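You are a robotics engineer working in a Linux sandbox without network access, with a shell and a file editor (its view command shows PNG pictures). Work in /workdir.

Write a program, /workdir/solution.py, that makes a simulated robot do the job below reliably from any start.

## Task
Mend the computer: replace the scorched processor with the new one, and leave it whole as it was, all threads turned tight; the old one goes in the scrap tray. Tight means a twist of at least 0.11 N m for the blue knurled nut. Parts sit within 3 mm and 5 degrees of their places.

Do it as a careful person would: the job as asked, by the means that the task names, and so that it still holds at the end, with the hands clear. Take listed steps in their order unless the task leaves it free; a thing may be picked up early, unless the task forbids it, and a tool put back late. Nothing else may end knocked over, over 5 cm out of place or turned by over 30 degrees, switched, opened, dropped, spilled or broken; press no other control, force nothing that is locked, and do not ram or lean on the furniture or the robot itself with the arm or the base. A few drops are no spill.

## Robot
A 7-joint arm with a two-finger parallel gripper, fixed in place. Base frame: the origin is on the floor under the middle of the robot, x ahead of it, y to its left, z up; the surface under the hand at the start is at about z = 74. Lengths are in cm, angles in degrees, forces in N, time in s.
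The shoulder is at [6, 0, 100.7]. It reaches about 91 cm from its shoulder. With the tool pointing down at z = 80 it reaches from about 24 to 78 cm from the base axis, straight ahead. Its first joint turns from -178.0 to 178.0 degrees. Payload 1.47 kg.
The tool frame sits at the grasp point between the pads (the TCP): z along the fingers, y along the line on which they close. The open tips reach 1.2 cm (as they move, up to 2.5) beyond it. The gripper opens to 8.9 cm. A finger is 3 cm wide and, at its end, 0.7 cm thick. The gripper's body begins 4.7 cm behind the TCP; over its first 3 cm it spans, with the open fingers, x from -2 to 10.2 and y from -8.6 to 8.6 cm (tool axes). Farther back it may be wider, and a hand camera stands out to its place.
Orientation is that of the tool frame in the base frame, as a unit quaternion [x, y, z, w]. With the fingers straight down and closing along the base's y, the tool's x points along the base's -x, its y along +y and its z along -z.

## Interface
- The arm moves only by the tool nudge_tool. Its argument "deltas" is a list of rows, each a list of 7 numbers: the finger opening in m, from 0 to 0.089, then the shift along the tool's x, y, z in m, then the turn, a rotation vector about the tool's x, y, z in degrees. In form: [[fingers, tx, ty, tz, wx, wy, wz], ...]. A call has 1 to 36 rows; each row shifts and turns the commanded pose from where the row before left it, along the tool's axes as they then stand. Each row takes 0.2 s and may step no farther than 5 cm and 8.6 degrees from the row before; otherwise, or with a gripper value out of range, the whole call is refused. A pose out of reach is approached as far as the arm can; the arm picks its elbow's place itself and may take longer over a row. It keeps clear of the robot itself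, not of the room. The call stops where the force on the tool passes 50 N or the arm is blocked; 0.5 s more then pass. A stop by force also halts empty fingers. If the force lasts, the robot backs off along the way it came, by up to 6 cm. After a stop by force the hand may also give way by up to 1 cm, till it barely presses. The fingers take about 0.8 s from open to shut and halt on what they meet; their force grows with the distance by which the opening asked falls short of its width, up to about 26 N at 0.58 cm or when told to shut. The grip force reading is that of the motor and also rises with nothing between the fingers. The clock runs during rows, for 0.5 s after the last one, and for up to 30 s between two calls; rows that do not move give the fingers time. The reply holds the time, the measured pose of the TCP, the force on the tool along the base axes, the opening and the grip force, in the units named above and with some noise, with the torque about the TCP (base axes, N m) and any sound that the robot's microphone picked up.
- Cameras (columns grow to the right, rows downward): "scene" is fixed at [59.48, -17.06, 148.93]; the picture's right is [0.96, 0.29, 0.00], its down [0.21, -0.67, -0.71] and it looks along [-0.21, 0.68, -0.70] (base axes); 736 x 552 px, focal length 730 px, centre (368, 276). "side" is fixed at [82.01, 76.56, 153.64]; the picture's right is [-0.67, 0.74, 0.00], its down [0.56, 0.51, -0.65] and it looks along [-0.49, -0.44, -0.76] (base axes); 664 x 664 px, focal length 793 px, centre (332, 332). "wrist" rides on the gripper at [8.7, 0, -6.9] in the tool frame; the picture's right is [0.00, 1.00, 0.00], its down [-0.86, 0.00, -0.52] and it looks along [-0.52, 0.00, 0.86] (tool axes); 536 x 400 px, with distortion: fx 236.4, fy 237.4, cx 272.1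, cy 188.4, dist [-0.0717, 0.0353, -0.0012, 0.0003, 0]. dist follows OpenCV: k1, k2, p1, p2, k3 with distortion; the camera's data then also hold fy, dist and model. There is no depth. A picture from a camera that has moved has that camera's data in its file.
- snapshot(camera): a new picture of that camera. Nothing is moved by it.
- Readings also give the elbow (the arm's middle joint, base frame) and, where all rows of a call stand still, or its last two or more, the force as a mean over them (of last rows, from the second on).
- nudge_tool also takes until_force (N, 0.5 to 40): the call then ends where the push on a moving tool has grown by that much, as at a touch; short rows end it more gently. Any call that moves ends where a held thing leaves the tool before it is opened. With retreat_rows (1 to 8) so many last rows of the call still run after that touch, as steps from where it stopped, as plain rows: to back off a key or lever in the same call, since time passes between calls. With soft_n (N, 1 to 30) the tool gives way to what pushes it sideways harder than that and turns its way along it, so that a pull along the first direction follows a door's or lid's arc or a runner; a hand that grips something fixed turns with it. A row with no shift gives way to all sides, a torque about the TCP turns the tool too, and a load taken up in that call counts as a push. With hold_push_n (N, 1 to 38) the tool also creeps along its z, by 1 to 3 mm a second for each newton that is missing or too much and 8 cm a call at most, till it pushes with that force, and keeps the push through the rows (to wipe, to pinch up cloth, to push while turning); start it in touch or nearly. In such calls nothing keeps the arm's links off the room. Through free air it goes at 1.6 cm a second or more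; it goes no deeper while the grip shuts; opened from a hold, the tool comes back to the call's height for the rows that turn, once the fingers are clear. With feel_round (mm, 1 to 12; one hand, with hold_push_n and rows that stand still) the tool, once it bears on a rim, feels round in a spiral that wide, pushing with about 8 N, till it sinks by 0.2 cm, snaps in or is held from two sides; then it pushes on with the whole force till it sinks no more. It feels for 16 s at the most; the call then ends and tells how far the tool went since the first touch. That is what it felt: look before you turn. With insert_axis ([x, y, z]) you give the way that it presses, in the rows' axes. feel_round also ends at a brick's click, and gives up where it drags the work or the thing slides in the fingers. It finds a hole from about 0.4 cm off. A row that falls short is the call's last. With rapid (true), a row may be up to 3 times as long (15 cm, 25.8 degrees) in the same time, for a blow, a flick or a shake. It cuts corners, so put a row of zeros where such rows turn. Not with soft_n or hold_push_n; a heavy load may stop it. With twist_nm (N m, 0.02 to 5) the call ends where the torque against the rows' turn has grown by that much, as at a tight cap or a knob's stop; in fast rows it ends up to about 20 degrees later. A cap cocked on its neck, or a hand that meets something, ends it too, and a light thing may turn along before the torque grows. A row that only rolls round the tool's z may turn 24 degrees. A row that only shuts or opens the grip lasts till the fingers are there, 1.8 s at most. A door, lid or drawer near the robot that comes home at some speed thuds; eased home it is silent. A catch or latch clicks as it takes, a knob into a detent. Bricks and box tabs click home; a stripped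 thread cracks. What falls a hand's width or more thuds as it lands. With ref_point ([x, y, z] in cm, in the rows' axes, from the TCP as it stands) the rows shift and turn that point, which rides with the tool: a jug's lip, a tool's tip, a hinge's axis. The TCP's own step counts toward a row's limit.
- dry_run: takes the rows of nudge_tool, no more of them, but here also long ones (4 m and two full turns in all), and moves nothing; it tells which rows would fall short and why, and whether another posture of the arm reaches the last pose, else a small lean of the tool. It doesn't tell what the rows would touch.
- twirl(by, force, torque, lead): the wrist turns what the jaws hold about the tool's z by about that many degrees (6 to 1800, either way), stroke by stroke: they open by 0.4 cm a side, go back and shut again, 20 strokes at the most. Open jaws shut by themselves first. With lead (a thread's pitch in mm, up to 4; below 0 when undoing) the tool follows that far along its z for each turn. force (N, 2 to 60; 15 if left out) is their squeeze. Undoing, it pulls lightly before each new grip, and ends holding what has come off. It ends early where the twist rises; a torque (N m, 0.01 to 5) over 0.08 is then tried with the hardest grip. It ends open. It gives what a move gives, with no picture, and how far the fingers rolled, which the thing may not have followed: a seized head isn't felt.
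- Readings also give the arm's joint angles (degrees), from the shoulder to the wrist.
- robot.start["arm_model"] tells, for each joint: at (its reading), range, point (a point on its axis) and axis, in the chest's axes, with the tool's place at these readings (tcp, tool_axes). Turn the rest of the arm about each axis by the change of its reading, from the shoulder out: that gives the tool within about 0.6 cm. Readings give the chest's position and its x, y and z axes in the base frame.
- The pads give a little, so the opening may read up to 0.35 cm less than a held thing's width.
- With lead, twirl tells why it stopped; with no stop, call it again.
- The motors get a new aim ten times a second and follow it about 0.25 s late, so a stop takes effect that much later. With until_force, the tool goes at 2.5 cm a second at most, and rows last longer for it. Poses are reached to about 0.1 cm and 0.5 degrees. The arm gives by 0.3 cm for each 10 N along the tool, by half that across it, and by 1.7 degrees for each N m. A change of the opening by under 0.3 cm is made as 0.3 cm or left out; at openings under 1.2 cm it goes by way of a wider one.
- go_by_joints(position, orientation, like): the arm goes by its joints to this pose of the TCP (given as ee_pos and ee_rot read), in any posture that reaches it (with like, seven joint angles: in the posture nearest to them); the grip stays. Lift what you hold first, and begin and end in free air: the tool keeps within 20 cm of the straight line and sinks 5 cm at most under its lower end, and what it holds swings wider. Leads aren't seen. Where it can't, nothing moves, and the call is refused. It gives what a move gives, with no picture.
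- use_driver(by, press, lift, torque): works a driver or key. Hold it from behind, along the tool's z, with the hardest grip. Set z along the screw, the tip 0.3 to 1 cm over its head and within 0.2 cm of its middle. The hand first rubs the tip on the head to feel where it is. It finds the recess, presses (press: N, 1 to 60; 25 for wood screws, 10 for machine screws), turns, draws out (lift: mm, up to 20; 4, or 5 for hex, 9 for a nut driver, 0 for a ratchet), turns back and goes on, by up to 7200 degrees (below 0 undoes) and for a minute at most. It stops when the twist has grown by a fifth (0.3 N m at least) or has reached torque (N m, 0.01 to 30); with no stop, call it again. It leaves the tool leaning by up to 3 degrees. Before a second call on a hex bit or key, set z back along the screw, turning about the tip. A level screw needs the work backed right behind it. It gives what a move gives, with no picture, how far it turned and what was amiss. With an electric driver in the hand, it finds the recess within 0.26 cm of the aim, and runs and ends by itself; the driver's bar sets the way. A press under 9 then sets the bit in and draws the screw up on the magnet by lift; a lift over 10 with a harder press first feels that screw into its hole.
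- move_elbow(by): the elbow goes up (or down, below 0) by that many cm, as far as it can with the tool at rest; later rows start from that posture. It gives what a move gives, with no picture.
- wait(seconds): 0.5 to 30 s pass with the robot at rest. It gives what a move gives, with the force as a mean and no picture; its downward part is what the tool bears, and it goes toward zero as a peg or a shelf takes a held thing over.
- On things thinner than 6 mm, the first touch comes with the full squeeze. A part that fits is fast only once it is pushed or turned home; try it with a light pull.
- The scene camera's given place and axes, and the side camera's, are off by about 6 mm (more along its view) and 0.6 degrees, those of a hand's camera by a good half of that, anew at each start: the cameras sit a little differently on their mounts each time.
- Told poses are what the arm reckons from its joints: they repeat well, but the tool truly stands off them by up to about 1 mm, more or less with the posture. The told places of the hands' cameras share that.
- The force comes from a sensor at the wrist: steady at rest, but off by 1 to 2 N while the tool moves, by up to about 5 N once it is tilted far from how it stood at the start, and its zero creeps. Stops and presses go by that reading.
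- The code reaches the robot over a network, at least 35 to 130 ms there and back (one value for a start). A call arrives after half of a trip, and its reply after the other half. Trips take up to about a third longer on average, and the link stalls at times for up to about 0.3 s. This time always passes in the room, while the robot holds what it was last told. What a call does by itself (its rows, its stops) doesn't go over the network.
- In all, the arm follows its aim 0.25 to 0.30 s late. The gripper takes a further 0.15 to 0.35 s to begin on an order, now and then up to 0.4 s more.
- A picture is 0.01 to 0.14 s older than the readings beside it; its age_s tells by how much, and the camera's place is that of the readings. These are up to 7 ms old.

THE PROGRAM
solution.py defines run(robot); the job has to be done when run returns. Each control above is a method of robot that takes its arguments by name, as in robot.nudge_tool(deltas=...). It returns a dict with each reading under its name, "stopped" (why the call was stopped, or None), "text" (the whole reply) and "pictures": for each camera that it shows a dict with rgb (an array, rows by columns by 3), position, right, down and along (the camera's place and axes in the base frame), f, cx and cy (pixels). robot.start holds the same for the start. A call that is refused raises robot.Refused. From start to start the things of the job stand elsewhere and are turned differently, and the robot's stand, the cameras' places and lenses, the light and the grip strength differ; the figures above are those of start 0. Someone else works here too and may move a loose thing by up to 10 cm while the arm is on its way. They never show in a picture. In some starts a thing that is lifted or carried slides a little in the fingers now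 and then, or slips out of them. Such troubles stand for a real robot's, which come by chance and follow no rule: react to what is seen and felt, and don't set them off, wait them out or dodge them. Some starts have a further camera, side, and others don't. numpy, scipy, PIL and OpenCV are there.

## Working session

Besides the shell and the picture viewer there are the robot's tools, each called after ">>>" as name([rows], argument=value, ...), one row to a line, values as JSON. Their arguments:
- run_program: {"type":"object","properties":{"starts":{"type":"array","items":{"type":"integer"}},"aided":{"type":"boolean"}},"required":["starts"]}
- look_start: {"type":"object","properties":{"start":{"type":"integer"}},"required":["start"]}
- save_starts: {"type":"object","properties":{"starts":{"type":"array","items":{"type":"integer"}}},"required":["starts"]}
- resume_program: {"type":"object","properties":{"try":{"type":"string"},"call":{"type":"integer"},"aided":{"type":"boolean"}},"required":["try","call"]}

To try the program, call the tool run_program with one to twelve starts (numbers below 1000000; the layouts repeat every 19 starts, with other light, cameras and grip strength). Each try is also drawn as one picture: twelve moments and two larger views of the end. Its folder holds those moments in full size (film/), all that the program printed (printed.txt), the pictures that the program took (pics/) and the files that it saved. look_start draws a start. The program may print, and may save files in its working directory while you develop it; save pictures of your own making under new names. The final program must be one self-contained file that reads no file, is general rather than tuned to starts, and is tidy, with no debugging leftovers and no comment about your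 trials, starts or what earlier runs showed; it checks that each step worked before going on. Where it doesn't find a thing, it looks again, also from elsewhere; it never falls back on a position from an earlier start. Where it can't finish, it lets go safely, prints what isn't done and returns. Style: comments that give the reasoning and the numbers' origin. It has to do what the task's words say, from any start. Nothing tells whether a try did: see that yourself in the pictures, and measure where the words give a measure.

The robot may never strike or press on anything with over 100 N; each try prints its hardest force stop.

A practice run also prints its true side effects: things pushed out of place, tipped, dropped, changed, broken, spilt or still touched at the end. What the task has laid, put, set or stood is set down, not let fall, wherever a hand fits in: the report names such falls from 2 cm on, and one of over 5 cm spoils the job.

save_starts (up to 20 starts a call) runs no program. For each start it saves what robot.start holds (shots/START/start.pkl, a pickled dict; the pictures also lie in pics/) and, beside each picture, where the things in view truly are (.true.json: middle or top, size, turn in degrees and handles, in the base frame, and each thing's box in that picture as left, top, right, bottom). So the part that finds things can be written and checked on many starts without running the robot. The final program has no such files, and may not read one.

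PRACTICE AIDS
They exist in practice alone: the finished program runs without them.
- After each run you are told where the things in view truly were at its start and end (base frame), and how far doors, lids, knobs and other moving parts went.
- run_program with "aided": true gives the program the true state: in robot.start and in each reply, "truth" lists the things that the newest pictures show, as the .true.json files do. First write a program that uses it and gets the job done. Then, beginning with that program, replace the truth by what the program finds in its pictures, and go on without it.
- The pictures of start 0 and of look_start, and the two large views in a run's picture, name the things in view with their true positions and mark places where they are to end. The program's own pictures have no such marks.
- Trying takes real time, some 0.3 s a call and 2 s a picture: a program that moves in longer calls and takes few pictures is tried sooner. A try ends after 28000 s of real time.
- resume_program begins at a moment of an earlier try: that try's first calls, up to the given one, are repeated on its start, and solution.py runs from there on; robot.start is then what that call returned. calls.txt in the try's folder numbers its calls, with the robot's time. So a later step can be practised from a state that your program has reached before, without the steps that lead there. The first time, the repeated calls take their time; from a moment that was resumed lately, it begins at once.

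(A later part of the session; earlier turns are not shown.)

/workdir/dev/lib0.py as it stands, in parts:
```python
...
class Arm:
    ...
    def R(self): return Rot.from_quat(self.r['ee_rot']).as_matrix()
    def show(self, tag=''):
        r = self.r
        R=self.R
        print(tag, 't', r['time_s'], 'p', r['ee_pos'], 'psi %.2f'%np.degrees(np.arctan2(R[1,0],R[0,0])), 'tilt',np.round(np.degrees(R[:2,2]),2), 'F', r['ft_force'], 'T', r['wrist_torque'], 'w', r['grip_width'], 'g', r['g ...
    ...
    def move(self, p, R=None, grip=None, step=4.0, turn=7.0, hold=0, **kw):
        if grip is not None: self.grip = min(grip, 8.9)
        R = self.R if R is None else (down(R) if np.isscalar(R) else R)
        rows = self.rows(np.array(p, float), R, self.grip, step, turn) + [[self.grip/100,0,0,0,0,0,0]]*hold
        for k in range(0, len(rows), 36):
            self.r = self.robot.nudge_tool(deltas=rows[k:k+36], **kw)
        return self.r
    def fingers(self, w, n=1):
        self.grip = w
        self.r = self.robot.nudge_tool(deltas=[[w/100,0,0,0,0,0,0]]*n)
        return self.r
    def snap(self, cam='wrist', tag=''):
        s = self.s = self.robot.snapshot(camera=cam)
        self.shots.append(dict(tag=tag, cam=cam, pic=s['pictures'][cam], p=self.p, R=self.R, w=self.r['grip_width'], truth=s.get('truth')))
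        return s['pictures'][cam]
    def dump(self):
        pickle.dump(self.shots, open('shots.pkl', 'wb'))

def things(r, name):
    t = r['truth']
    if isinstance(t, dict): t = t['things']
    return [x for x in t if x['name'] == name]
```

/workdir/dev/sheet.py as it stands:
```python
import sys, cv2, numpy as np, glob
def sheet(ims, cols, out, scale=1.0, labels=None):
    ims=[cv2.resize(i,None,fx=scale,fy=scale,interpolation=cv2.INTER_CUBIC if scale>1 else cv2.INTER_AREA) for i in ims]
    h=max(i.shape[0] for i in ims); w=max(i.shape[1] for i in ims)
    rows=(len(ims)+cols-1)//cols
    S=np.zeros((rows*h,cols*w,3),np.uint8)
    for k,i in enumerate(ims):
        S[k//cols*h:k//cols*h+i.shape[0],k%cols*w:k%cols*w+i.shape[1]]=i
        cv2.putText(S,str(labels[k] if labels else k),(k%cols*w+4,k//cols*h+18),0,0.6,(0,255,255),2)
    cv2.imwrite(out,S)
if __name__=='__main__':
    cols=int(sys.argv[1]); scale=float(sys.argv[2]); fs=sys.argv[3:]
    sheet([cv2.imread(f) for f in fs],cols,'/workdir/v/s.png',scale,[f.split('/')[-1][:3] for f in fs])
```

View /workdir/v/s.png

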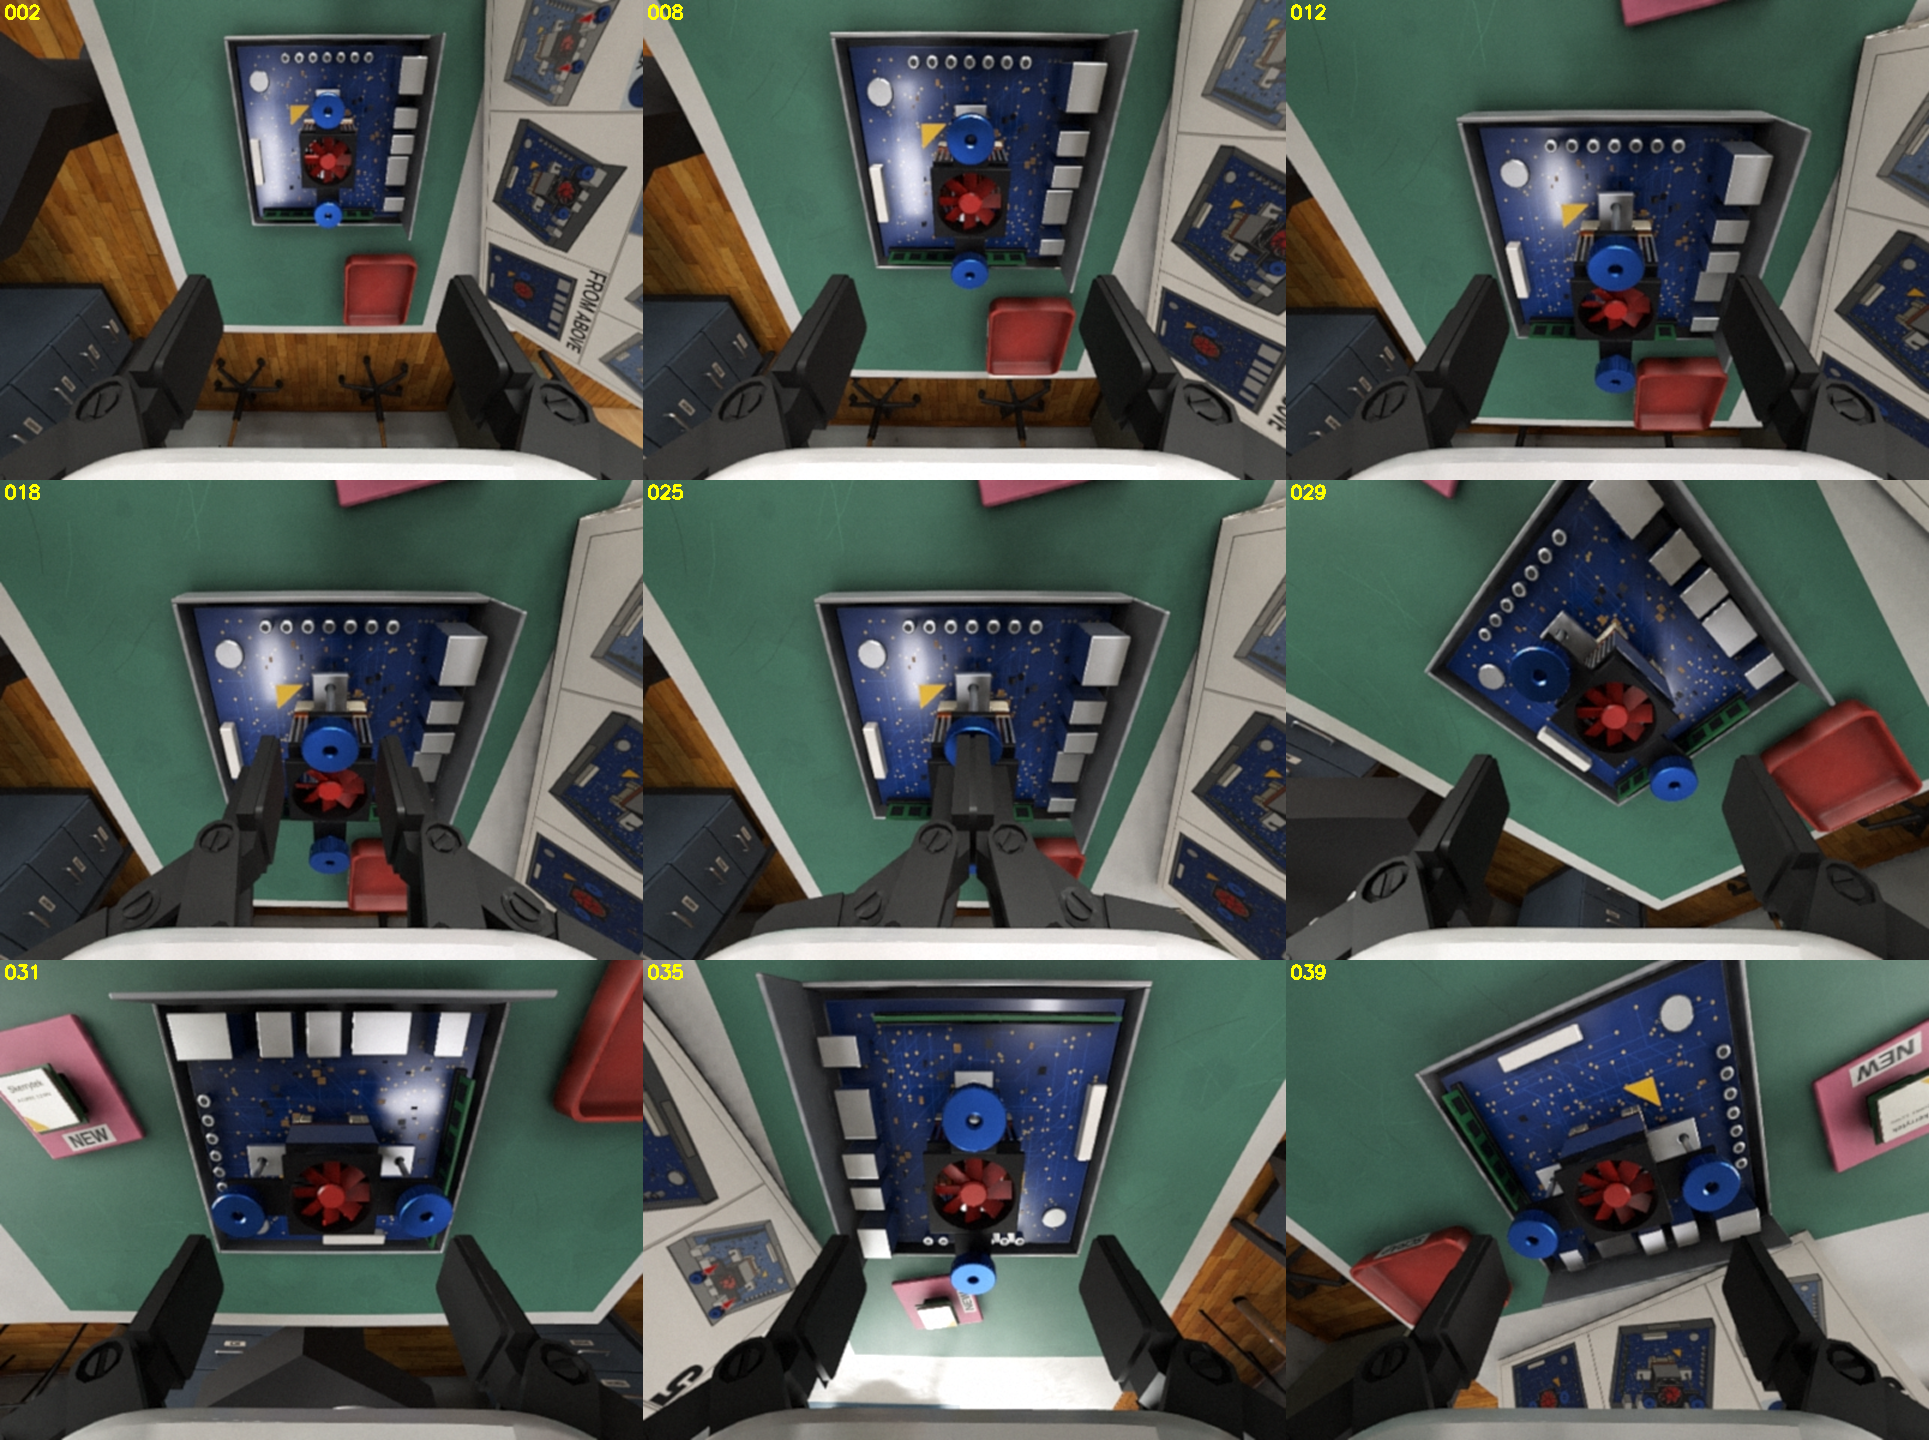

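```bash
cd /workdir && cat > dev/e2.py <<'EOF'
def run(robot):
    a = Arm(robot)
    fan = things(robot.start, 'processor fan')[0]
    c = np.array([40.66,40.66]); yaw = fan['yaw']
    u = np.array([np.cos(np.radians(yaw)), np.sin(np.radians(yaw)), 0]); v = np.cross([0,0,1], u)
    def P(x, y, z): return np.array([c[0], c[1], z]) + x*u + y*v
    psi = yaw + 180
    a.move(P(-4.6,0,95), psi); 
    a.move(P(-4.6,0,88), psi, grip=4.0); a.show('m')
    a.move(P(-4.6,0,85.0), psi, step=1); a.show('m'); a.snap()
    a.fingers(2.3); a.show('grip'); a.snap(); a.snap('side')
    for k in range(6):
        a.r = robot.twirl(by=-360, force=20, lead=-1.0); a.show('tw'); print([l for l in a.r['text'].split('\n') if not any(l.startswith(s) for s in ('time','ee_','ft_','wrist','gr','joint an','elbow','chest'))])
        a.snap(); print(things(a.s,'blue knurled nut'))
        if a.r['grasp_force'] > 3: break
    a.snap('side')
    a.dump()
EOF
cat dev/lib0.py dev/e2.py > solution.py
```

```text
(no output)
```

>>> run_program(starts=[0], aided=true)

```text
start 0: the program ran to its end; ended at 241 s after 20 calls; force stops 0; side effects: none; picture: runs/004_start0/film.png
truly, at the start (base frame, cm): new processor middle [29.5, 57.1, 76.1], turned -33.0 degrees; finned cooling block middle [40.7, 40.7, 78.7], turned -45.0 degrees; processor fan middle [40.7, 40.7, 81.3], turned -45.0 degrees; blue knurled nut middle [37.4, 43.9, 83.0], turned -45.0 degrees; blue knurled nut middle [43.9, 37.4, 83.0], turned -45.0 degrees; scrap tray top [61.8, 30.0, 74.4], turned -45.0 degrees; processor carrier middle [29.5, 57.1, 74.9], turned -33.0 degrees
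truly, at the end (base frame, cm): new processor middle [29.5, 57.1, 76.1], turned -33.0 degrees; finned cooling block middle [40.7, 40.7, 78.7], turned -45.0 degrees; processor fan middle [40.7, 40.7, 81.3], turned -45.0 degrees; blue knurled nut middle [37.4, 43.9, 83.5], turned -46.0 degrees; blue knurled nut middle [43.9, 37.4, 83.0], turned -45.0 degrees; scrap tray top [61.8, 30.0, 74.4], turned -45.0 degrees; open computer case middle [40.7, 40.7, 78.6], turned -45.0 degrees; processor carrier middle [29.5, 57.1, 74.9], turned -33.0 degrees; computer leaflet middle [63.9, 58.1, 87.3], turned -31.0 degrees; scrap tray middle [61.8, 30.0, 75.2], turned -45.0 degrees
.7] stop None []
['mean force: [0.37, -0.21, -0.03]', 'fingers rolled: -360.0', 'strokes: 4']
[{'name': 'blue knurled nut', 'centre': [37.4, 43.9, 83.2], 'size': [2.6, 2.6, 1.5], 'yaw': -46.0, 'tilt': 0, 'foot_top_z': [82.5, 84.0]}, {'name': 'blue knurled nut', 'centre': [43.9, 37.4, 83.0], 'size': [2.6, 2.6, 1.5], 'yaw': -45.0, 'tilt': 0, 'foot_top_z': [82.3, 83.8]}]
tw t 128.2 p [37.5, 43.81, 85.26] psi 133.95 tilt [-0.22 -0.53] F [0.5, -0.2, -0.3] T [0.02, 0.08, 0.01] w 3.88 g 0.1 j [27.7, 23.9, 29.4, 108.7, -14.8, 51.8, -69.6] stop None []
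['mean force: [0.52, -0.1, -0.18]', 'fingers rolled: -360.0', 'strokes: 4']
[{'name': 'blue knurled nut', 'centre': [37.4, 43.9, 83.3], 'size': [2.6, 2.6, 1.5], 'yaw': -45.0, 'tilt': 0, 'foot_top_z': [82.5, 84.0]}, {'name': 'blue knurled nut', 'centre': [43.9, 37.4, 83.0], 'size': [2.6, 2.6, 1.5], 'yaw': -45.0, 'tilt': 0, 'foot_top_z': [82.3, 83.8]}]
tw t 166.2 p [37.46, 43.91, 85.31] psi 134.21 tilt [-0.21 -0.78] F [0.5, -0.2, 0.3] T [0.03, 0.07, 0.02] w 3.88 g 0.1 j [26.0, 24.5, 31.6, 108.3, -16.3, 52.4, -68.6] stop None []
['mean force: [0.46, -0.23, 0.12]', 'fingers rolled: -360.0', 'strokes: 4']
[{'name': 'blue knurled nut', 'centre': [37.4, 43.9, 83.4], 'size': [2.6, 2.6, 1.5], 'yaw': -45.0, 'tilt': 0, 'foot_top_z': [82.6, 84.1]}, {'name': 'blue knurled nut', 'centre': [43.9, 37.4, 83.0], 'size': [2.6, 2.6, 1.5], 'yaw': -45.0, 'tilt': 0, 'foot_top_z': [82.3, 83.8]}]
tw t 203.5 p [37.51, 43.83, 85.36] psi 134.46 tilt [-0.37 -0.59] F [0.6, -0.1, -0.1] T [0.02, 0.09, 0.01] w 3.88 g 0.1 j [24.6, 24.6, 33.0, 108.4, -16.7, 52.5, -68.8] stop None []
['mean force: [0.6, -0.07, -0.26]', 'fingers rolled: -360.0', 'strokes: 4']
[{'name': 'blue knurled nut', 'centre': [37.4, 43.9, 83.4], 'size': [2.6, 2.6, 1.5], 'yaw': -45.0, 'tilt': 0, 'foot_top_z': [82.7, 84.2]}, {'name': 'blue knurled nut', 'centre': [43.9, 37.4, 83.0], 'size': [2.6, 2.6, 1.5], 'yaw': -45.0, 'tilt': 0, 'foot_top_z': [82.3, 83.8]}]
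tw t 241.3 p [37.5, 43.83, 85.43] psi 134.36 tilt [-0.37 -0.59] F [0.5, -0.3, 0.0] T [0.06, 0.08, 0.01] w 3.88 g 0.1 j [24.0, 24.8, 33.8, 108.3, -17.1, 52.8, -68.4] stop None []
['mean force: [0.46, -0.29, -0.05]', 'fingers rolled: -360.0', 'strokes: 4']
[{'name': 'blue knurled nut', 'centre': [37.4, 43.9, 83.5], 'size': [2.6, 2.6, 1.5], 'yaw': -46.0, 'tilt': 0, 'foot_top_z': [82.8, 84.3]}, {'name': 'blue knurled nut', 'centre': [43.9, 37.4, 83.0], 'size': [2.6, 2.6, 1.5], 'yaw': -45.0, 'tilt': 0, 'foot_top_z': [82.3, 83.8]}]
```

```bash
cd /workdir; cut -c1-260 runs/004_start0/printed.txt | head -9; cat runs/004_start0/calls.txt | cut -c1-150; python3 dev/sheet.py 2 1.6 $(ls runs/004_start0/pics/*wrist.png | sed -n '2,4p;9p')
```

```text
m t 5.7 p [37.55, 43.84, 88.11] psi 135.08 tilt [ 0.11 -0.04] F [0.0, -0.1, 0.1] T [0.01, 0.0, 0.01] w 3.95 g 0.1 j [68.4, 19.0, -15.5, 107.9, 6.0, 53.8, -85.0] stop None []
m t 7.1 p [37.41, 43.96, 84.9] psi 134.61 tilt [ 0.06 -0.15] F [0.0, 0.0, 0.5] T [0.0, 0.0, 0.01] w 3.95 g 0.0 j [67.8, 21.8, -14.5, 109.6, 6.9, 49.5, -84.8] stop None []
grip t 8.4 p [37.38, 43.94, 84.91] psi 134.61 tilt [ 0.06 -0.15] F [-0.1, -0.3, 0.1] T [0.05, -0.01, 0.01] w 2.58 g 9.4 j [67.8, 21.7, -14.6, 109.7, 6.8, 49.5, -84.8] stop None []
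tw t 51.7 p [37.48, 43.83, 85.09] psi 133.33 tilt [-0.11  0.05] F [0.5, -0.6, -0.1] T [0.08, 0.07, 0.02] w 3.88 g 0.2 j [47.9, 21.0, 7.0, 109.8, -3.1, 49.4, -76.9] stop None []
['mean force: [0.5, -0.3, -0.17]', 'fingers rolled: -360.0', 'strokes: 4']
[{'name': 'blue knurled nut', 'centre': [37.4, 43.9, 83.1], 'size': [2.6, 2.6, 1.5], 'yaw': -46.0, 'tilt': 0, 'foot_top_z': [82.4, 83.9]}, {'name': 'blue knurled nut', 'centre': [43.9, 37.4, 83.0], 'size': [2.6, 2.6, 1.5], 'yaw': -45.0, 'tilt': 0, 'foot_top_z'
tw t 91.1 p [37.48, 43.84, 85.18] psi 133.59 tilt [-0.2  -0.17] F [0.2, 0.0, 0.1] T [0.01, 0.04, 0.02] w 3.88 g 0.1 j [30.9, 23.0, 25.7, 109.3, -12.6, 50.7, -70.7] stop None []
['mean force: [0.37, -0.21, -0.03]', 'fingers rolled: -360.0', 'strokes: 4']
[{'name': 'blue knurled nut', 'centre': [37.4, 43.9, 83.2], 'size': [2.6, 2.6, 1.5], 'yaw': -46.0, 'tilt': 0, 'foot_top_z': [82.5, 84.0]}, {'name': 'blue knurled nut', 'centre': [43.9, 37.4, 83.0], 'size': [2.6, 2.6, 1.5], 'yaw': -45.0, 'tilt': 0, 'foot_top_z'
1 3.3 s nudge_tool
2 5.7 s nudge_tool
3 7.1 s nudge_tool
4 7.2 s snapshot
5 8.4 s nudge_tool
6 8.5 s snapshot
7 8.8 s snapshot
8 51.7 s twirl
9 51.8 s snapshot
10 91.1 s twirl
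11 91.1 s snapshot
12 128.2 s twirl
13 128.3 s snapshot
14 166.2 s twirl
15 166.3 s snapshot
16 203.5 s twirl
17 203.6 s snapshot
18 241.3 s twirl
19 241.3 s snapshot
20 241.4 s snapshot
```

View /workdir/v/s.png

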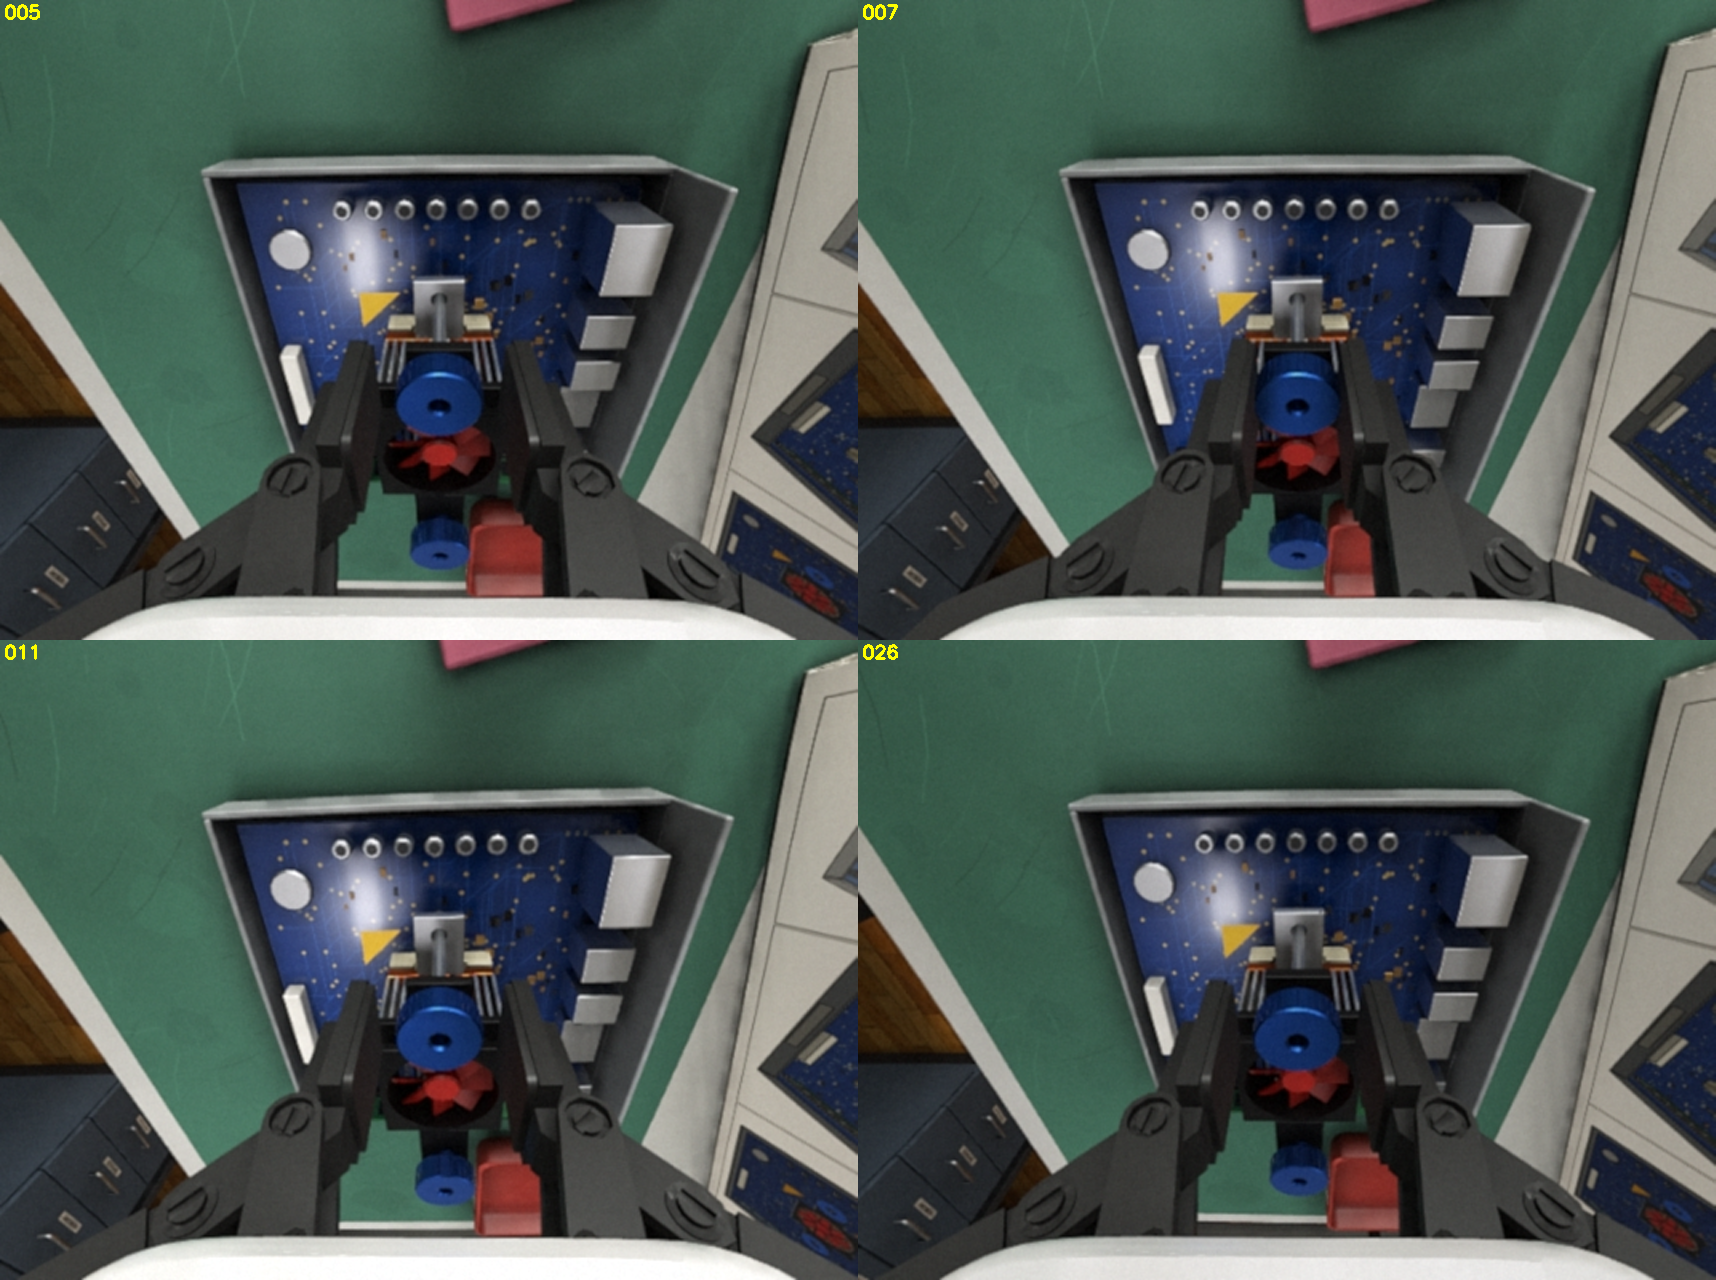

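```bash
cd /workdir && cat > dev/e3.py <<'EOF'
def brief(a, tag):
    r=a.r; R=a.R
    print(tag, 't', r['time_s'], 'p', r['ee_pos'], 'psi %.2f'%np.degrees(np.arctan2(R[1,0],R[0,0])), np.round(np.degrees(R[:2,2]),2), 'F', r['ft_force'], 'T', r['wrist_torque'], 'w', r['grip_width'], r['grasp_force'], 'j', r['joint angles'][0],r['joint angles'][-1], r['stopped'] or '')
def run(robot):
    a = Arm(robot)
    fan = things(robot.start, 'processor fan')[0]
    c = np.array([40.66,40.66]); yaw = fan['yaw']
    u = np.array([np.cos(np.radians(yaw)), np.sin(np.radians(yaw)), 0]); v = np.cross([0,0,1], u)
    def P(x, y, z): return np.array([c[0], c[1], z]) + x*u + y*v
    def rows(rr, **kw): a.r = robot.nudge_tool(deltas=[[float(x) for x in r] for r in rr], **kw)
    psi = yaw + 180
    print(P(-4.6,0,95))
    a.move(P(-4.6,0,95), psi, grip=4.0); brief(a,'m')
    a.r=robot.wait(seconds=0.5); brief(a,'wait')
    a.r=robot.wait(seconds=0.5); brief(a,'wait')
    for k in range(4):
        rows([[.04,0,0,0.00002,0,0,0]]+[[.04,0,0,0,0,0,0]]*3); brief(a,'tiny')
    for k in range(6):
        rows([[.04,0.0005*(1 if k<3 else -1),0,0,0,0,0]]+[[.04,0,0,0,0,0,0]]*3); brief(a,'x.5mm')
    for k in range(4):
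        rows([[.04,0,0,0.01*(-1)**k,0,0,0]]+[[.04,0,0,0,0,0,0]]*3); brief(a,'z1cm')
    for k in range(4):
        rows([[.04,0,0,0,0,0,22.5*(-1)**k]]*8+[[.04,0,0,0,0,0,0]]*3); brief(a,'roll')
    for k in range(4):
        a.move(P(-4.6,0,95), psi, hold=3); brief(a,'corr')
    a.move(P(-4.6,0,88), psi, grip=3.6); 
    a.move(P(-4.6,0,85.0), psi, step=1, hold=3); brief(a,'at')
    for k in range(12):
        rows([[.036,0,0,0,0,0,24]]*10); brief(a,'back')
        rows([[.02,0,0,0,0,0,0]]); brief(a,'shut')
        rows([[.02,0,0,-0.0008/15,0,0,-24]]*10); brief(a,'turn')
        rows([[.02,0,0,-0.001,0,0,0]]+[[.02,0,0,0,0,0,0]]*2); brief(a,'pull')
        f=a.r['ft_force'][2]
        if k>3 and f>-1.5: break
        rows([[.02,0,0,0.001,0,0,0]])
        rows([[.036,0,0,0,0,0,0]]); brief(a,'open')
    a.snap(); print(things(a.s,'blue knurled nut'))
    a.dump()
EOF
cat dev/lib0.py dev/e3.py > solution.py
```

```text
(no output)
```

>>> run_program(starts=[0], aided=true)

```text
start 0: the program ran to its end; ended at 148 s after 86 calls; force stops 0; side effects: pc nut is still touched; picture: runs/005_start0/film.png
truly, at the start (base frame, cm): new processor middle [29.5, 57.1, 76.1], turned -33.0 degrees; finned cooling block middle [40.7, 40.7, 78.7], turned -45.0 degrees; processor fan middle [40.7, 40.7, 81.3], turned -45.0 degrees; blue knurled nut middle [37.4, 43.9, 83.0], turned -45.0 degrees; blue knurled nut middle [43.9, 37.4, 83.0], turned -45.0 degrees; scrap tray top [61.8, 30.0, 74.4], turned -45.0 degrees; processor carrier middle [29.5, 57.1, 74.9], turned -33.0 degrees
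truly, at the end (base frame, cm): new processor middle [29.5, 57.1, 76.1], turned -33.0 degrees; finned cooling block middle [40.7, 40.7, 78.7], turned -45.0 degrees; processor fan middle [40.7, 40.7, 81.3], turned -45.0 degrees; blue knurled nut middle [37.3, 44.0, 83.8], turned -179.0 degrees; blue knurled nut middle [43.9, 37.4, 83.0], turned -45.0 degrees; scrap tray top [61.8, 30.0, 74.4], turned -45.0 degrees; open computer case middle [40.7, 40.7, 78.6], turned -45.0 degrees; processor carrier middle [29.5, 57.1, 74.9], turned -33.0 degrees; computer leaflet middle [63.9, 58.1, 87.3], turned -31.0 degrees; scrap tray middle [61.8, 30.0, 75.2], turned -45.0 degrees
] T [0.06, -0.09, 0.03] w 2.51 20.0 j 99.0 140.4 
turn t 115.4 p [37.52, 43.77, 85.64] psi 135.08 [ 0.27 -0.24] F [3.5, -1.7, -1.5] T [-0.02, 0.01, 0.01] w 2.51 19.9 j 63.7 -83.7 
pull t 116.6 p [37.52, 43.77, 85.64] psi 135.08 [ 0.27 -0.24] F [3.5, -1.9, -3.1] T [0.04, -0.02, 0.01] w 2.51 20.4 j 63.8 -83.7 
open t 118.7 p [37.37, 43.93, 85.74] psi 135.08 [0.09 0.21] F [0.2, -0.5, -0.1] T [0.07, 0.03, 0.01] w 3.57 0.0 j 63.7 -83.9 
back t 121.3 p [37.36, 43.95, 85.75] psi -104.95 [-0.05  0.25] F [0.5, -0.3, -0.2] T [0.06, 0.09, 0.01] w 3.57 0.1 j 98.8 140.5 
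shut t 122.8 p [37.44, 43.94, 85.68] psi -105.21 [0.13 0.39] F [2.8, 0.6, 0.0] T [0.03, -0.03, 0.03] w 2.51 20.8 j 98.8 140.7 
turn t 125.4 p [37.51, 43.78, 85.73] psi 135.23 [0.15 0.06] F [3.0, -2.4, -1.7] T [-0.06, 0.02, -0.02] w 2.51 19.9 j 62.1 -83.4 
pull t 126.7 p [37.51, 43.78, 85.73] psi 135.23 [0.15 0.06] F [3.1, -2.2, -1.7] T [-0.07, 0.01, 0.0] w 2.51 20.5 j 62.1 -83.5 
open t 128.7 p [37.32, 44.0, 85.77] psi 134.97 [-0.15 -0.06] F [0.8, -0.1, 0.0] T [0.02, 0.11, 0.02] w 3.57 0.1 j 62.2 -83.2 
back t 131.3 p [37.33, 43.95, 85.77] psi -105.37 [0.18 0.14] F [0.1, -0.1, -0.4] T [0.03, 0.03, 0.01] w 3.57 0.0 j 98.4 141.5 
shut t 133.2 p [37.44, 43.9, 85.76] psi -104.95 [0. 0.] F [3.3, -0.8, 0.4] T [0.0, -0.05, 0.02] w 2.51 19.9 j 98.0 141.0 
turn t 135.8 p [37.46, 43.85, 85.81] psi 135.08 [ 0.17 -0.19] F [4.1, -1.8, -1.1] T [0.11, -0.03, -0.02] w 2.51 19.7 j 64.0 -83.8 
pull t 137.1 p [37.46, 43.86, 85.81] psi 135.08 [ 0.06 -0.15] F [4.6, -0.9, -2.9] T [0.1, -0.04, 0.01] w 2.51 19.8 j 63.9 -83.8 
open t 139.1 p [37.38, 43.97, 85.88] psi 135.23 [-0.12  0.3 ] F [0.0, -0.5, 0.0] T [0.07, 0.01, 0.01] w 3.57 0.1 j 63.8 -84.1 
back t 141.8 p [37.35, 43.96, 85.87] psi -105.28 [-0.14  0.18] F [0.4, -0.5, 0.0] T [0.08, 0.06, 0.01] w 3.57 0.1 j 97.9 141.4 
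shut t 144.0 p [37.46, 43.95, 85.86] psi -105.21 [0.02 0.16] F [3.1, 0.9, 0.2] T [0.02, 0.02, 0.02] w 2.51 19.8 j 98.0 141.4 
turn t 146.6 p [37.45, 43.84, 85.97] psi 134.97 [ 0.32 -0.13] F [2.7, -3.6, 0.2] T [-0.04, -0.02, 0.01] w 2.51 20.1 j 63.9 -83.5 
pull t 147.8 p [37.46, 43.84, 86.12] psi 134.97 [0.26 0.02] F [2.4, -1.8, -0.2] T [-0.07, 0.0, -0.01] w 2.51 20.0 j 63.8 -83.5 
[{'name': 'blue knurled nut', 'centre': [37.3, 44.0, 83.8], 'size': [2.6, 2.6, 1.5], 'yaw': -179.0, 'tilt': 0, 'foot_top_z': [83.0, 84.5]}, {'name': 'blue knurled nut', 'centre': [43.9, 37.4, 83.0], 'size': [2.6, 2.6, 1.5], 'yaw': -45.0, 'tilt': 0, 'foot_top_z': [82.3, 83.8]}]
```

```bash
cd /workdir; cat runs/005_start0/printed.txt | cut -c1-200 | head -64
```

```text
[37.40730881 43.91269119 95.        ]
m t 2.4 p [37.47, 43.86, 94.92] psi 134.97 [-0.26 -0.02] F [0.1, -0.1, 0.2] T [0.0, 0.01, 0.01] w 3.95 0.0 j 69.9 -84.2 
wait t 3.6 p [37.47, 43.87, 94.94] psi 134.97 [-0.15 -0.06] F [-0.1, 0.2, 0.0] T [-0.02, -0.01, 0.02] w 3.95 0.1 j 69.9 -84.2 
wait t 4.7 p [37.47, 43.87, 94.94] psi 134.97 [-0.15 -0.06] F [0.0, 0.2, 0.1] T [-0.02, 0.01, 0.02] w 3.95 0.0 j 69.9 -84.2 
tiny t 6.1 p [37.47, 43.87, 94.94] psi 134.97 [-0.15 -0.06] F [0.1, 0.2, 0.2] T [-0.03, 0.02, 0.02] w 3.95 0.1 j 69.9 -84.2 
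tiny t 7.5 p [37.47, 43.87, 94.94] psi 134.97 [-0.15 -0.06] F [0.2, 0.3, 0.1] T [-0.03, 0.03, 0.02] w 3.95 0.1 j 69.9 -84.2 
tiny t 9.0 p [37.47, 43.87, 94.94] psi 134.97 [-0.15 -0.06] F [0.1, 0.1, 0.2] T [-0.02, 0.02, 0.02] w 3.95 0.0 j 69.9 -84.2 
tiny t 10.4 p [37.48, 43.87, 94.94] psi 134.97 [-0.15 -0.06] F [0.1, 0.3, 0.2] T [-0.03, 0.02, 0.02] w 3.95 0.0 j 69.9 -84.2 
x.5mm t 11.9 p [37.47, 43.98, 94.96] psi 134.97 [-0.15 -0.06] F [-0.1, 0.0, -0.2] T [0.01, -0.01, 0.01] w 3.95 0.1 j 69.9 -84.1 
x.5mm t 13.3 p [37.36, 43.94, 94.94] psi 134.97 [-0.15 -0.06] F [0.1, 0.1, -0.1] T [0.0, 0.02, 0.01] w 3.95 0.0 j 70.0 -84.0 
x.5mm t 14.7 p [37.34, 44.01, 94.95] psi 134.97 [-0.15 -0.06] F [0.1, -0.2, 0.1] T [0.04, 0.02, 0.01] w 3.95 0.1 j 69.9 -84.0 
x.5mm t 16.2 p [37.34, 44.01, 94.95] psi 134.97 [-0.15 -0.06] F [0.2, -0.1, 0.1] T [0.03, 0.03, 0.01] w 3.95 0.1 j 69.9 -84.0 
x.5mm t 17.7 p [37.38, 43.93, 94.98] psi 134.97 [-0.15 -0.06] F [0.3, -0.3, 0.3] T [0.05, 0.05, 0.02] w 3.95 0.1 j 69.9 -84.1 
x.5mm t 19.1 p [37.39, 43.93, 94.98] psi 134.97 [-0.15 -0.06] F [0.2, -0.4, 0.2] T [0.07, 0.03, 0.02] w 3.95 0.0 j 69.9 -84.1 
z1cm t 20.5 p [37.42, 43.85, 94.01] psi 134.97 [-0.15 -0.06] F [0.3, -0.3, 0.3] T [0.04, 0.04, 0.01] w 3.95 0.0 j 69.7 -84.2 
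z1cm t 21.9 p [37.43, 43.85, 95.0] psi 134.97 [-0.15 -0.06] F [0.3, -0.1, 0.0] T [0.01, 0.04, 0.0] w 3.95 0.1 j 69.6 -84.1 
z1cm t 23.4 p [37.45, 43.87, 93.97] psi 134.97 [-0.15 -0.06] F [0.3, -0.2, 0.3] T [0.03, 0.05, 0.02] w 3.95 0.0 j 69.4 -84.2 
z1cm t 24.8 p [37.42, 43.85, 94.96] psi 134.97 [-0.15 -0.06] F [0.2, -0.3, 0.1] T [0.03, 0.03, 0.01] w 3.95 0.0 j 69.3 -84.0 
roll t 27.6 p [37.4, 43.92, 94.95] psi -45.03 [0.19 0.17] F [0.2, -0.3, 0.2] T [0.04, 0.02, 0.01] w 3.95 0.1 j 88.2 91.4 
roll t 30.5 p [37.43, 43.85, 94.96] psi 134.87 [ 0.11 -0.04] F [0.3, -0.2, 0.1] T [0.03, 0.04, 0.02] w 3.95 0.1 j 66.8 -83.1 
roll t 33.3 p [37.41, 43.89, 94.94] psi -45.03 [0.04 0.11] F [0.5, -0.2, 0.1] T [0.04, 0.08, 0.01] w 3.95 0.0 j 88.5 91.2 
roll t 36.1 p [37.44, 43.88, 94.95] psi 134.97 [ 0.11 -0.04] F [0.1, -0.1, 0.3] T [0.03, 0.02, 0.01] w 3.95 0.1 j 67.4 -83.3 
corr t 37.8 p [37.42, 43.89, 95.06] psi 134.87 [ 0.11 -0.04] F [0.3, -0.3, 0.1] T [0.05, 0.05, 0.0] w 3.95 0.0 j 67.4 -83.2 
corr t 39.2 p [37.41, 43.99, 94.96] psi 134.87 [ 0.11 -0.04] F [0.5, -0.7, 0.1] T [0.11, 0.07, 0.0] w 3.95 0.2 j 67.5 -83.2 
corr t 40.6 p [37.38, 43.88, 94.95] psi 135.33 [-0.41 -0.08] F [0.3, -0.1, -0.1] T [0.02, 0.05, 0.01] w 3.95 0.1 j 67.2 -83.9 
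corr t 42.1 p [37.46, 43.91, 95.06] psi 134.97 [ 0.11 -0.04] F [0.3, -0.3, -0.1] T [0.05, 0.04, 0.01] w 3.95 0.1 j 67.4 -83.2 
at t 45.7 p [37.34, 43.95, 85.02] psi 134.97 [0.09 0.21] F [0.5, -0.1, 0.1] T [0.02, 0.08, 0.02] w 3.57 0.1 j 68.5 -85.5 
back t 48.3 p [37.46, 43.95, 85.07] psi -105.37 [0.2 0.3] F [0.3, -0.4, 0.0] T [0.06, 0.05, 0.0] w 3.57 0.0 j 104.0 136.5 
shut t 49.6 p [37.5, 43.93, 85.02] psi -105.11 [0.02 0.16] F [3.5, 1.1, 0.0] T [0.01, 0.07, 0.03] w 2.58 22.2 j 103.8 136.2 
turn t 52.2 p [37.47, 43.86, 85.0] psi 135.23 [ 0.17 -0.19] F [3.9, -1.2, 0.0] T [0.11, -0.11, 0.02] w 2.51 15.9 j 67.8 -85.4 
pull t 53.4 p [37.47, 43.86, 85.0] psi 135.33 [ 0.02 -0.26] F [4.6, -0.2, -1.9] T [0.11, -0.12, 0.04] w 2.47 15.6 j 67.8 -85.5 
open t 55.7 p [37.36, 43.95, 85.09] psi 134.82 [-0.12  0.3 ] F [0.5, -0.1, 0.2] T [0.01, 0.07, 0.0] w 3.65 0.1 j 67.7 -85.4 
back t 58.4 p [37.38, 43.86, 85.07] psi -105.37 [0.2 0.3] F [0.3, -0.2, 0.0] T [0.03, 0.04, 0.01] w 3.65 0.1 j 103.9 136.8 
shut t 59.8 p [37.47, 43.93, 85.12] psi -105.21 [0.02 0.16] F [2.7, -0.5, 0.2] T [-0.02, 0.01, 0.02] w 2.51 19.9 j 103.5 136.7 
turn t 62.4 p [37.51, 43.78, 85.12] psi 135.08 [ 0.11 -0.04] F [4.2, -2.3, -1.7] T [-0.08, 0.0, -0.01] w 2.51 20.1 j 68.4 -85.7 
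pull t 63.6 p [37.51, 43.78, 85.12] psi 135.23 [ 0.11 -0.04] F [4.1, -1.8, -3.1] T [-0.07, -0.01, 0.03] w 2.51 20.3 j 68.3 -85.7 
open t 66.1 p [37.5, 43.79, 85.13] psi 135.08 [ 0.11 -0.04] F [0.6, -0.4, 0.1] T [0.07, 0.09, 0.01] w 3.65 0.2 j 68.3 -85.7 
back t 68.8 p [37.44, 43.9, 85.18] psi -105.53 [-0.14  0.18] F [0.3, -0.6, 0.1] T [0.09, 0.03, 0.02] w 3.65 0.1 j 102.8 137.3 
shut t 70.4 p [37.47, 43.92, 85.19] psi -104.95 [-0.05  0.25] F [2.6, -1.0, 0.0] T [0.02, -0.02, 0.0] w 2.51 20.1 j 102.8 137.0 
turn t 73.1 p [37.49, 43.8, 85.23] psi 135.08 [ 0.21 -0.09] F [4.0, -2.9, -1.4] T [-0.12, 0.02, 0.0] w 2.51 20.2 j 67.8 -85.4 
pull t 74.4 p [37.49, 43.8, 85.23] psi 135.23 [0.15 0.06] F [3.9, -2.7, -1.3] T [-0.12, 0.03, 0.04] w 2.51 20.3 j 67.7 -85.5 
open t 76.8 p [37.49, 43.81, 85.24] psi 135.23 [ 0.17 -0.19] F [0.2, -0.2, 0.1] T [0.02, 0.04, 0.02] w 3.65 0.0 j 67.8 -85.4 
back t 79.5 p [37.35, 43.95, 85.27] psi -105.37 [0.04 0.32] F [0.5, -0.3, 0.1] T [0.05, 0.08, 0.01] w 3.65 0.0 j 101.9 138.4 
shut t 80.9 p [37.44, 43.93, 85.28] psi -104.95 [0.2 0.3] F [3.2, -0.8, -0.3] T [0.03, 0.1, 0.03] w 2.51 20.2 j 101.8 138.0 
turn t 83.6 p [37.52, 43.8, 85.32] psi 135.44 [ 0.17 -0.19] F [3.4, -2.4, -1.8] T [-0.08, -0.03, -0.01] w 2.51 20.0 j 65.3 -84.7 
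pull t 84.8 p [37.53, 43.8, 85.32] psi 135.44 [ 0.11 -0.04] F [3.2, -2.9, -1.2] T [-0.07, 0.02, 0.0] w 2.51 20.4 j 65.2 -84.8 
open t 87.3 p [37.53, 43.81, 85.33] psi 135.44 [ 0.11 -0.04] F [-0.2, -0.7, -0.1] T [0.11, -0.02, 0.01] w 3.57 0.1 j 65.2 -84.9 
back t 89.9 p [37.33, 43.96, 85.44] psi -105.21 [0.02 0.16] F [0.1, 0.0, 0.0] T [0.01, 0.02, 0.02] w 3.57 0.0 j 100.3 139.6 
shut t 91.3 p [37.47, 43.95, 85.43] psi -105.21 [0.02 0.16] F [2.4, 0.5, -0.2] T [0.07, -0.17, 0.04] w 2.51 20.4 j 100.0 139.5 
turn t 94.0 p [37.5, 43.8, 85.47] psi 134.97 [ 0.17 -0.19] F [2.8, -2.7, 0.2] T [-0.05, 0.06, 0.0] w 2.51 20.3 j 65.2 -84.2 
pull t 95.2 p [37.51, 43.8, 85.47] psi 135.33 [ 0.02 -0.26] F [3.2, -2.4, -1.5] T [-0.11, -0.01, 0.01] w 2.51 19.9 j 65.1 -84.6 
open t 97.3 p [37.35, 43.97, 85.48] psi 134.97 [-0.04 -0.11] F [0.4, -0.2, 0.0] T [0.03, 0.07, 0.03] w 3.57 0.0 j 65.3 -84.0 
back t 99.9 p [37.4, 43.92, 85.52] psi -105.21 [0.02 0.16] F [-0.1, -0.1, 0.6] T [0.02, -0.01, 0.01] w 3.57 0.0 j 99.5 140.1 
shut t 101.9 p [37.46, 43.92, 85.51] psi -105.21 [-0.07  0.09] F [2.8, -1.2, -0.4] T [0.01, -0.05, 0.02] w 2.51 20.4 j 99.2 140.1 
turn t 104.6 p [37.47, 43.81, 85.56] psi 135.08 [ 0.32 -0.13] F [3.2, -3.6, 0.4] T [0.0, 0.03, -0.01] w 2.51 20.0 j 64.9 -84.0 
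pull t 105.8 p [37.47, 43.81, 85.56] psi 135.08 [ 0.27 -0.24] F [3.8, -2.9, -1.9] T [-0.01, 0.02, -0.01] w 2.51 20.5 j 64.9 -84.0 
open t 108.7 p [37.46, 43.82, 85.57] psi 135.44 [ 0.47 -0.07] F [0.2, -0.3, -0.1] T [0.06, 0.05, 0.02] w 3.57 0.1 j 64.9 -84.1 
back t 111.3 p [37.36, 43.99, 85.56] psi -105.27 [0.18 0.14] F [0.4, 0.1, 0.0] T [0.0, 0.06, 0.01] w 3.57 0.1 j 99.3 140.6 
shut t 112.8 p [37.47, 43.97, 85.59] psi -105.21 [0.02 0.16] F [2.8, 1.0, -0.1] T [0.06, -0.09, 0.03] w 2.51 20.0 j 99.0 140.4 
turn t 115.4 p [37.52, 43.77, 85.64] psi 135.08 [ 0.27 -0.24] F [3.5, -1.7, -1.5] T [-0.02, 0.01, 0.01] w 2.51 19.9 j 63.7 -83.7 
pull t 116.6 p [37.52, 43.77, 85.64] psi 135.08 [ 0.27 -0.24] F [3.5, -1.9, -3.1] T [0.04, -0.02, 0.01] w 2.51 20.4 j 63.8 -83.7 
open t 118.7 p [37.37, 43.93, 85.74] psi 135.08 [0.09 0.21] F [0.2, -0.5, -0.1] T [0.07, 0.03, 0.01] w 3.57 0.0 j 63.7 -83.9 
back t 121.3 p [37.36, 43.95, 85.75] psi -104.95 [-0.05  0.25] F [0.5, -0.3, -0.2] T [0.06, 0.09, 0.01] w 3.57 0.1 j 98.8 140.5 
shut t 122.8 p [37.44, 43.94, 85.68] psi -105.21 [0.13 0.39] F [2.8, 0.6, 0.0] T [0.03, -0.03, 0.03] w 2.51 20.8 j 98.8 140.7 
```

```bash
cd /workdir && cat > dev/geo.py <<'EOF'
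import numpy as np, cv2, pickle, json
def proj(pic, P):
    P=np.asarray(P,float); d=P-pic['position']
    z=d@pic['along']; x=d@pic['right']/z; y=d@pic['down']/z
    if 'dist' in pic:
        k1,k2,p1,p2,k3=pic['dist']; r2=x*x+y*y; k=1+r2*(k1+r2*(k2+r2*k3))
        x,y=x*k+2*p1*x*y+p2*(r2+2*x*x), y*k+p1*(r2+2*y*y)+2*p2*x*y
    uv=np.stack([pic['f']*x+pic['cx'], pic.get('fy',pic['f'])*y+pic['cy']],-1)
    uv[z<=0]=-1e4
    return uv
def rect(pic,c,yaw,z,hu,hv,res):
    u=np.array([np.cos(np.radians(yaw)),np.sin(np.radians(yaw)),0]); v=np.cross([0,0,1],u)
    U,V=np.meshgrid(np.arange(-hu,hu+1e-6,res),np.arange(hv,-hv-1e-6,-res))
    P=np.array([c[0],c[1],z])+U[...,None]*u+V[...,None]*v
    uv=proj(pic,P).astype(np.float32)
    return cv2.remap(pic['rgb'],uv[...,0],uv[...,1],cv2.INTER_CUBIC)
def truth(s):
    th={}
    for c in ['scene','side','wrist']:
        for t in json.load(open(f'/workdir/shots/{s}/pics/000_{c}.true.json'))['things']:
            th[(t['name'],tuple(t.get('centre',t.get('top'))))]=t
    return list(th.values())
def start(s): return pickle.load(open(f'/workdir/shots/{s}/start.pkl','rb'))
EOF
cd dev && python3 -c "
from geo import *; from sheet import sheet
ims=[]
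for s in range(19):
    f=[t for t in truth(s) if t['name']=='processor fan'][0]
    im=rect(start(s)['pictures']['scene'],f['centre'],f['yaw'],74,45,32,0.2)[...,::-1].copy()
    for k in range(-40,41,10):
        for l in range(-30,31,10): cv2.circle(im,(int((k+45)*5),int((32-l)*5)),1,(0,255,255),-1)
    ims.append(im)
sheet(ims,4,'/workdir/v/s.png',1.0)
"
```

```text
(no output)
```

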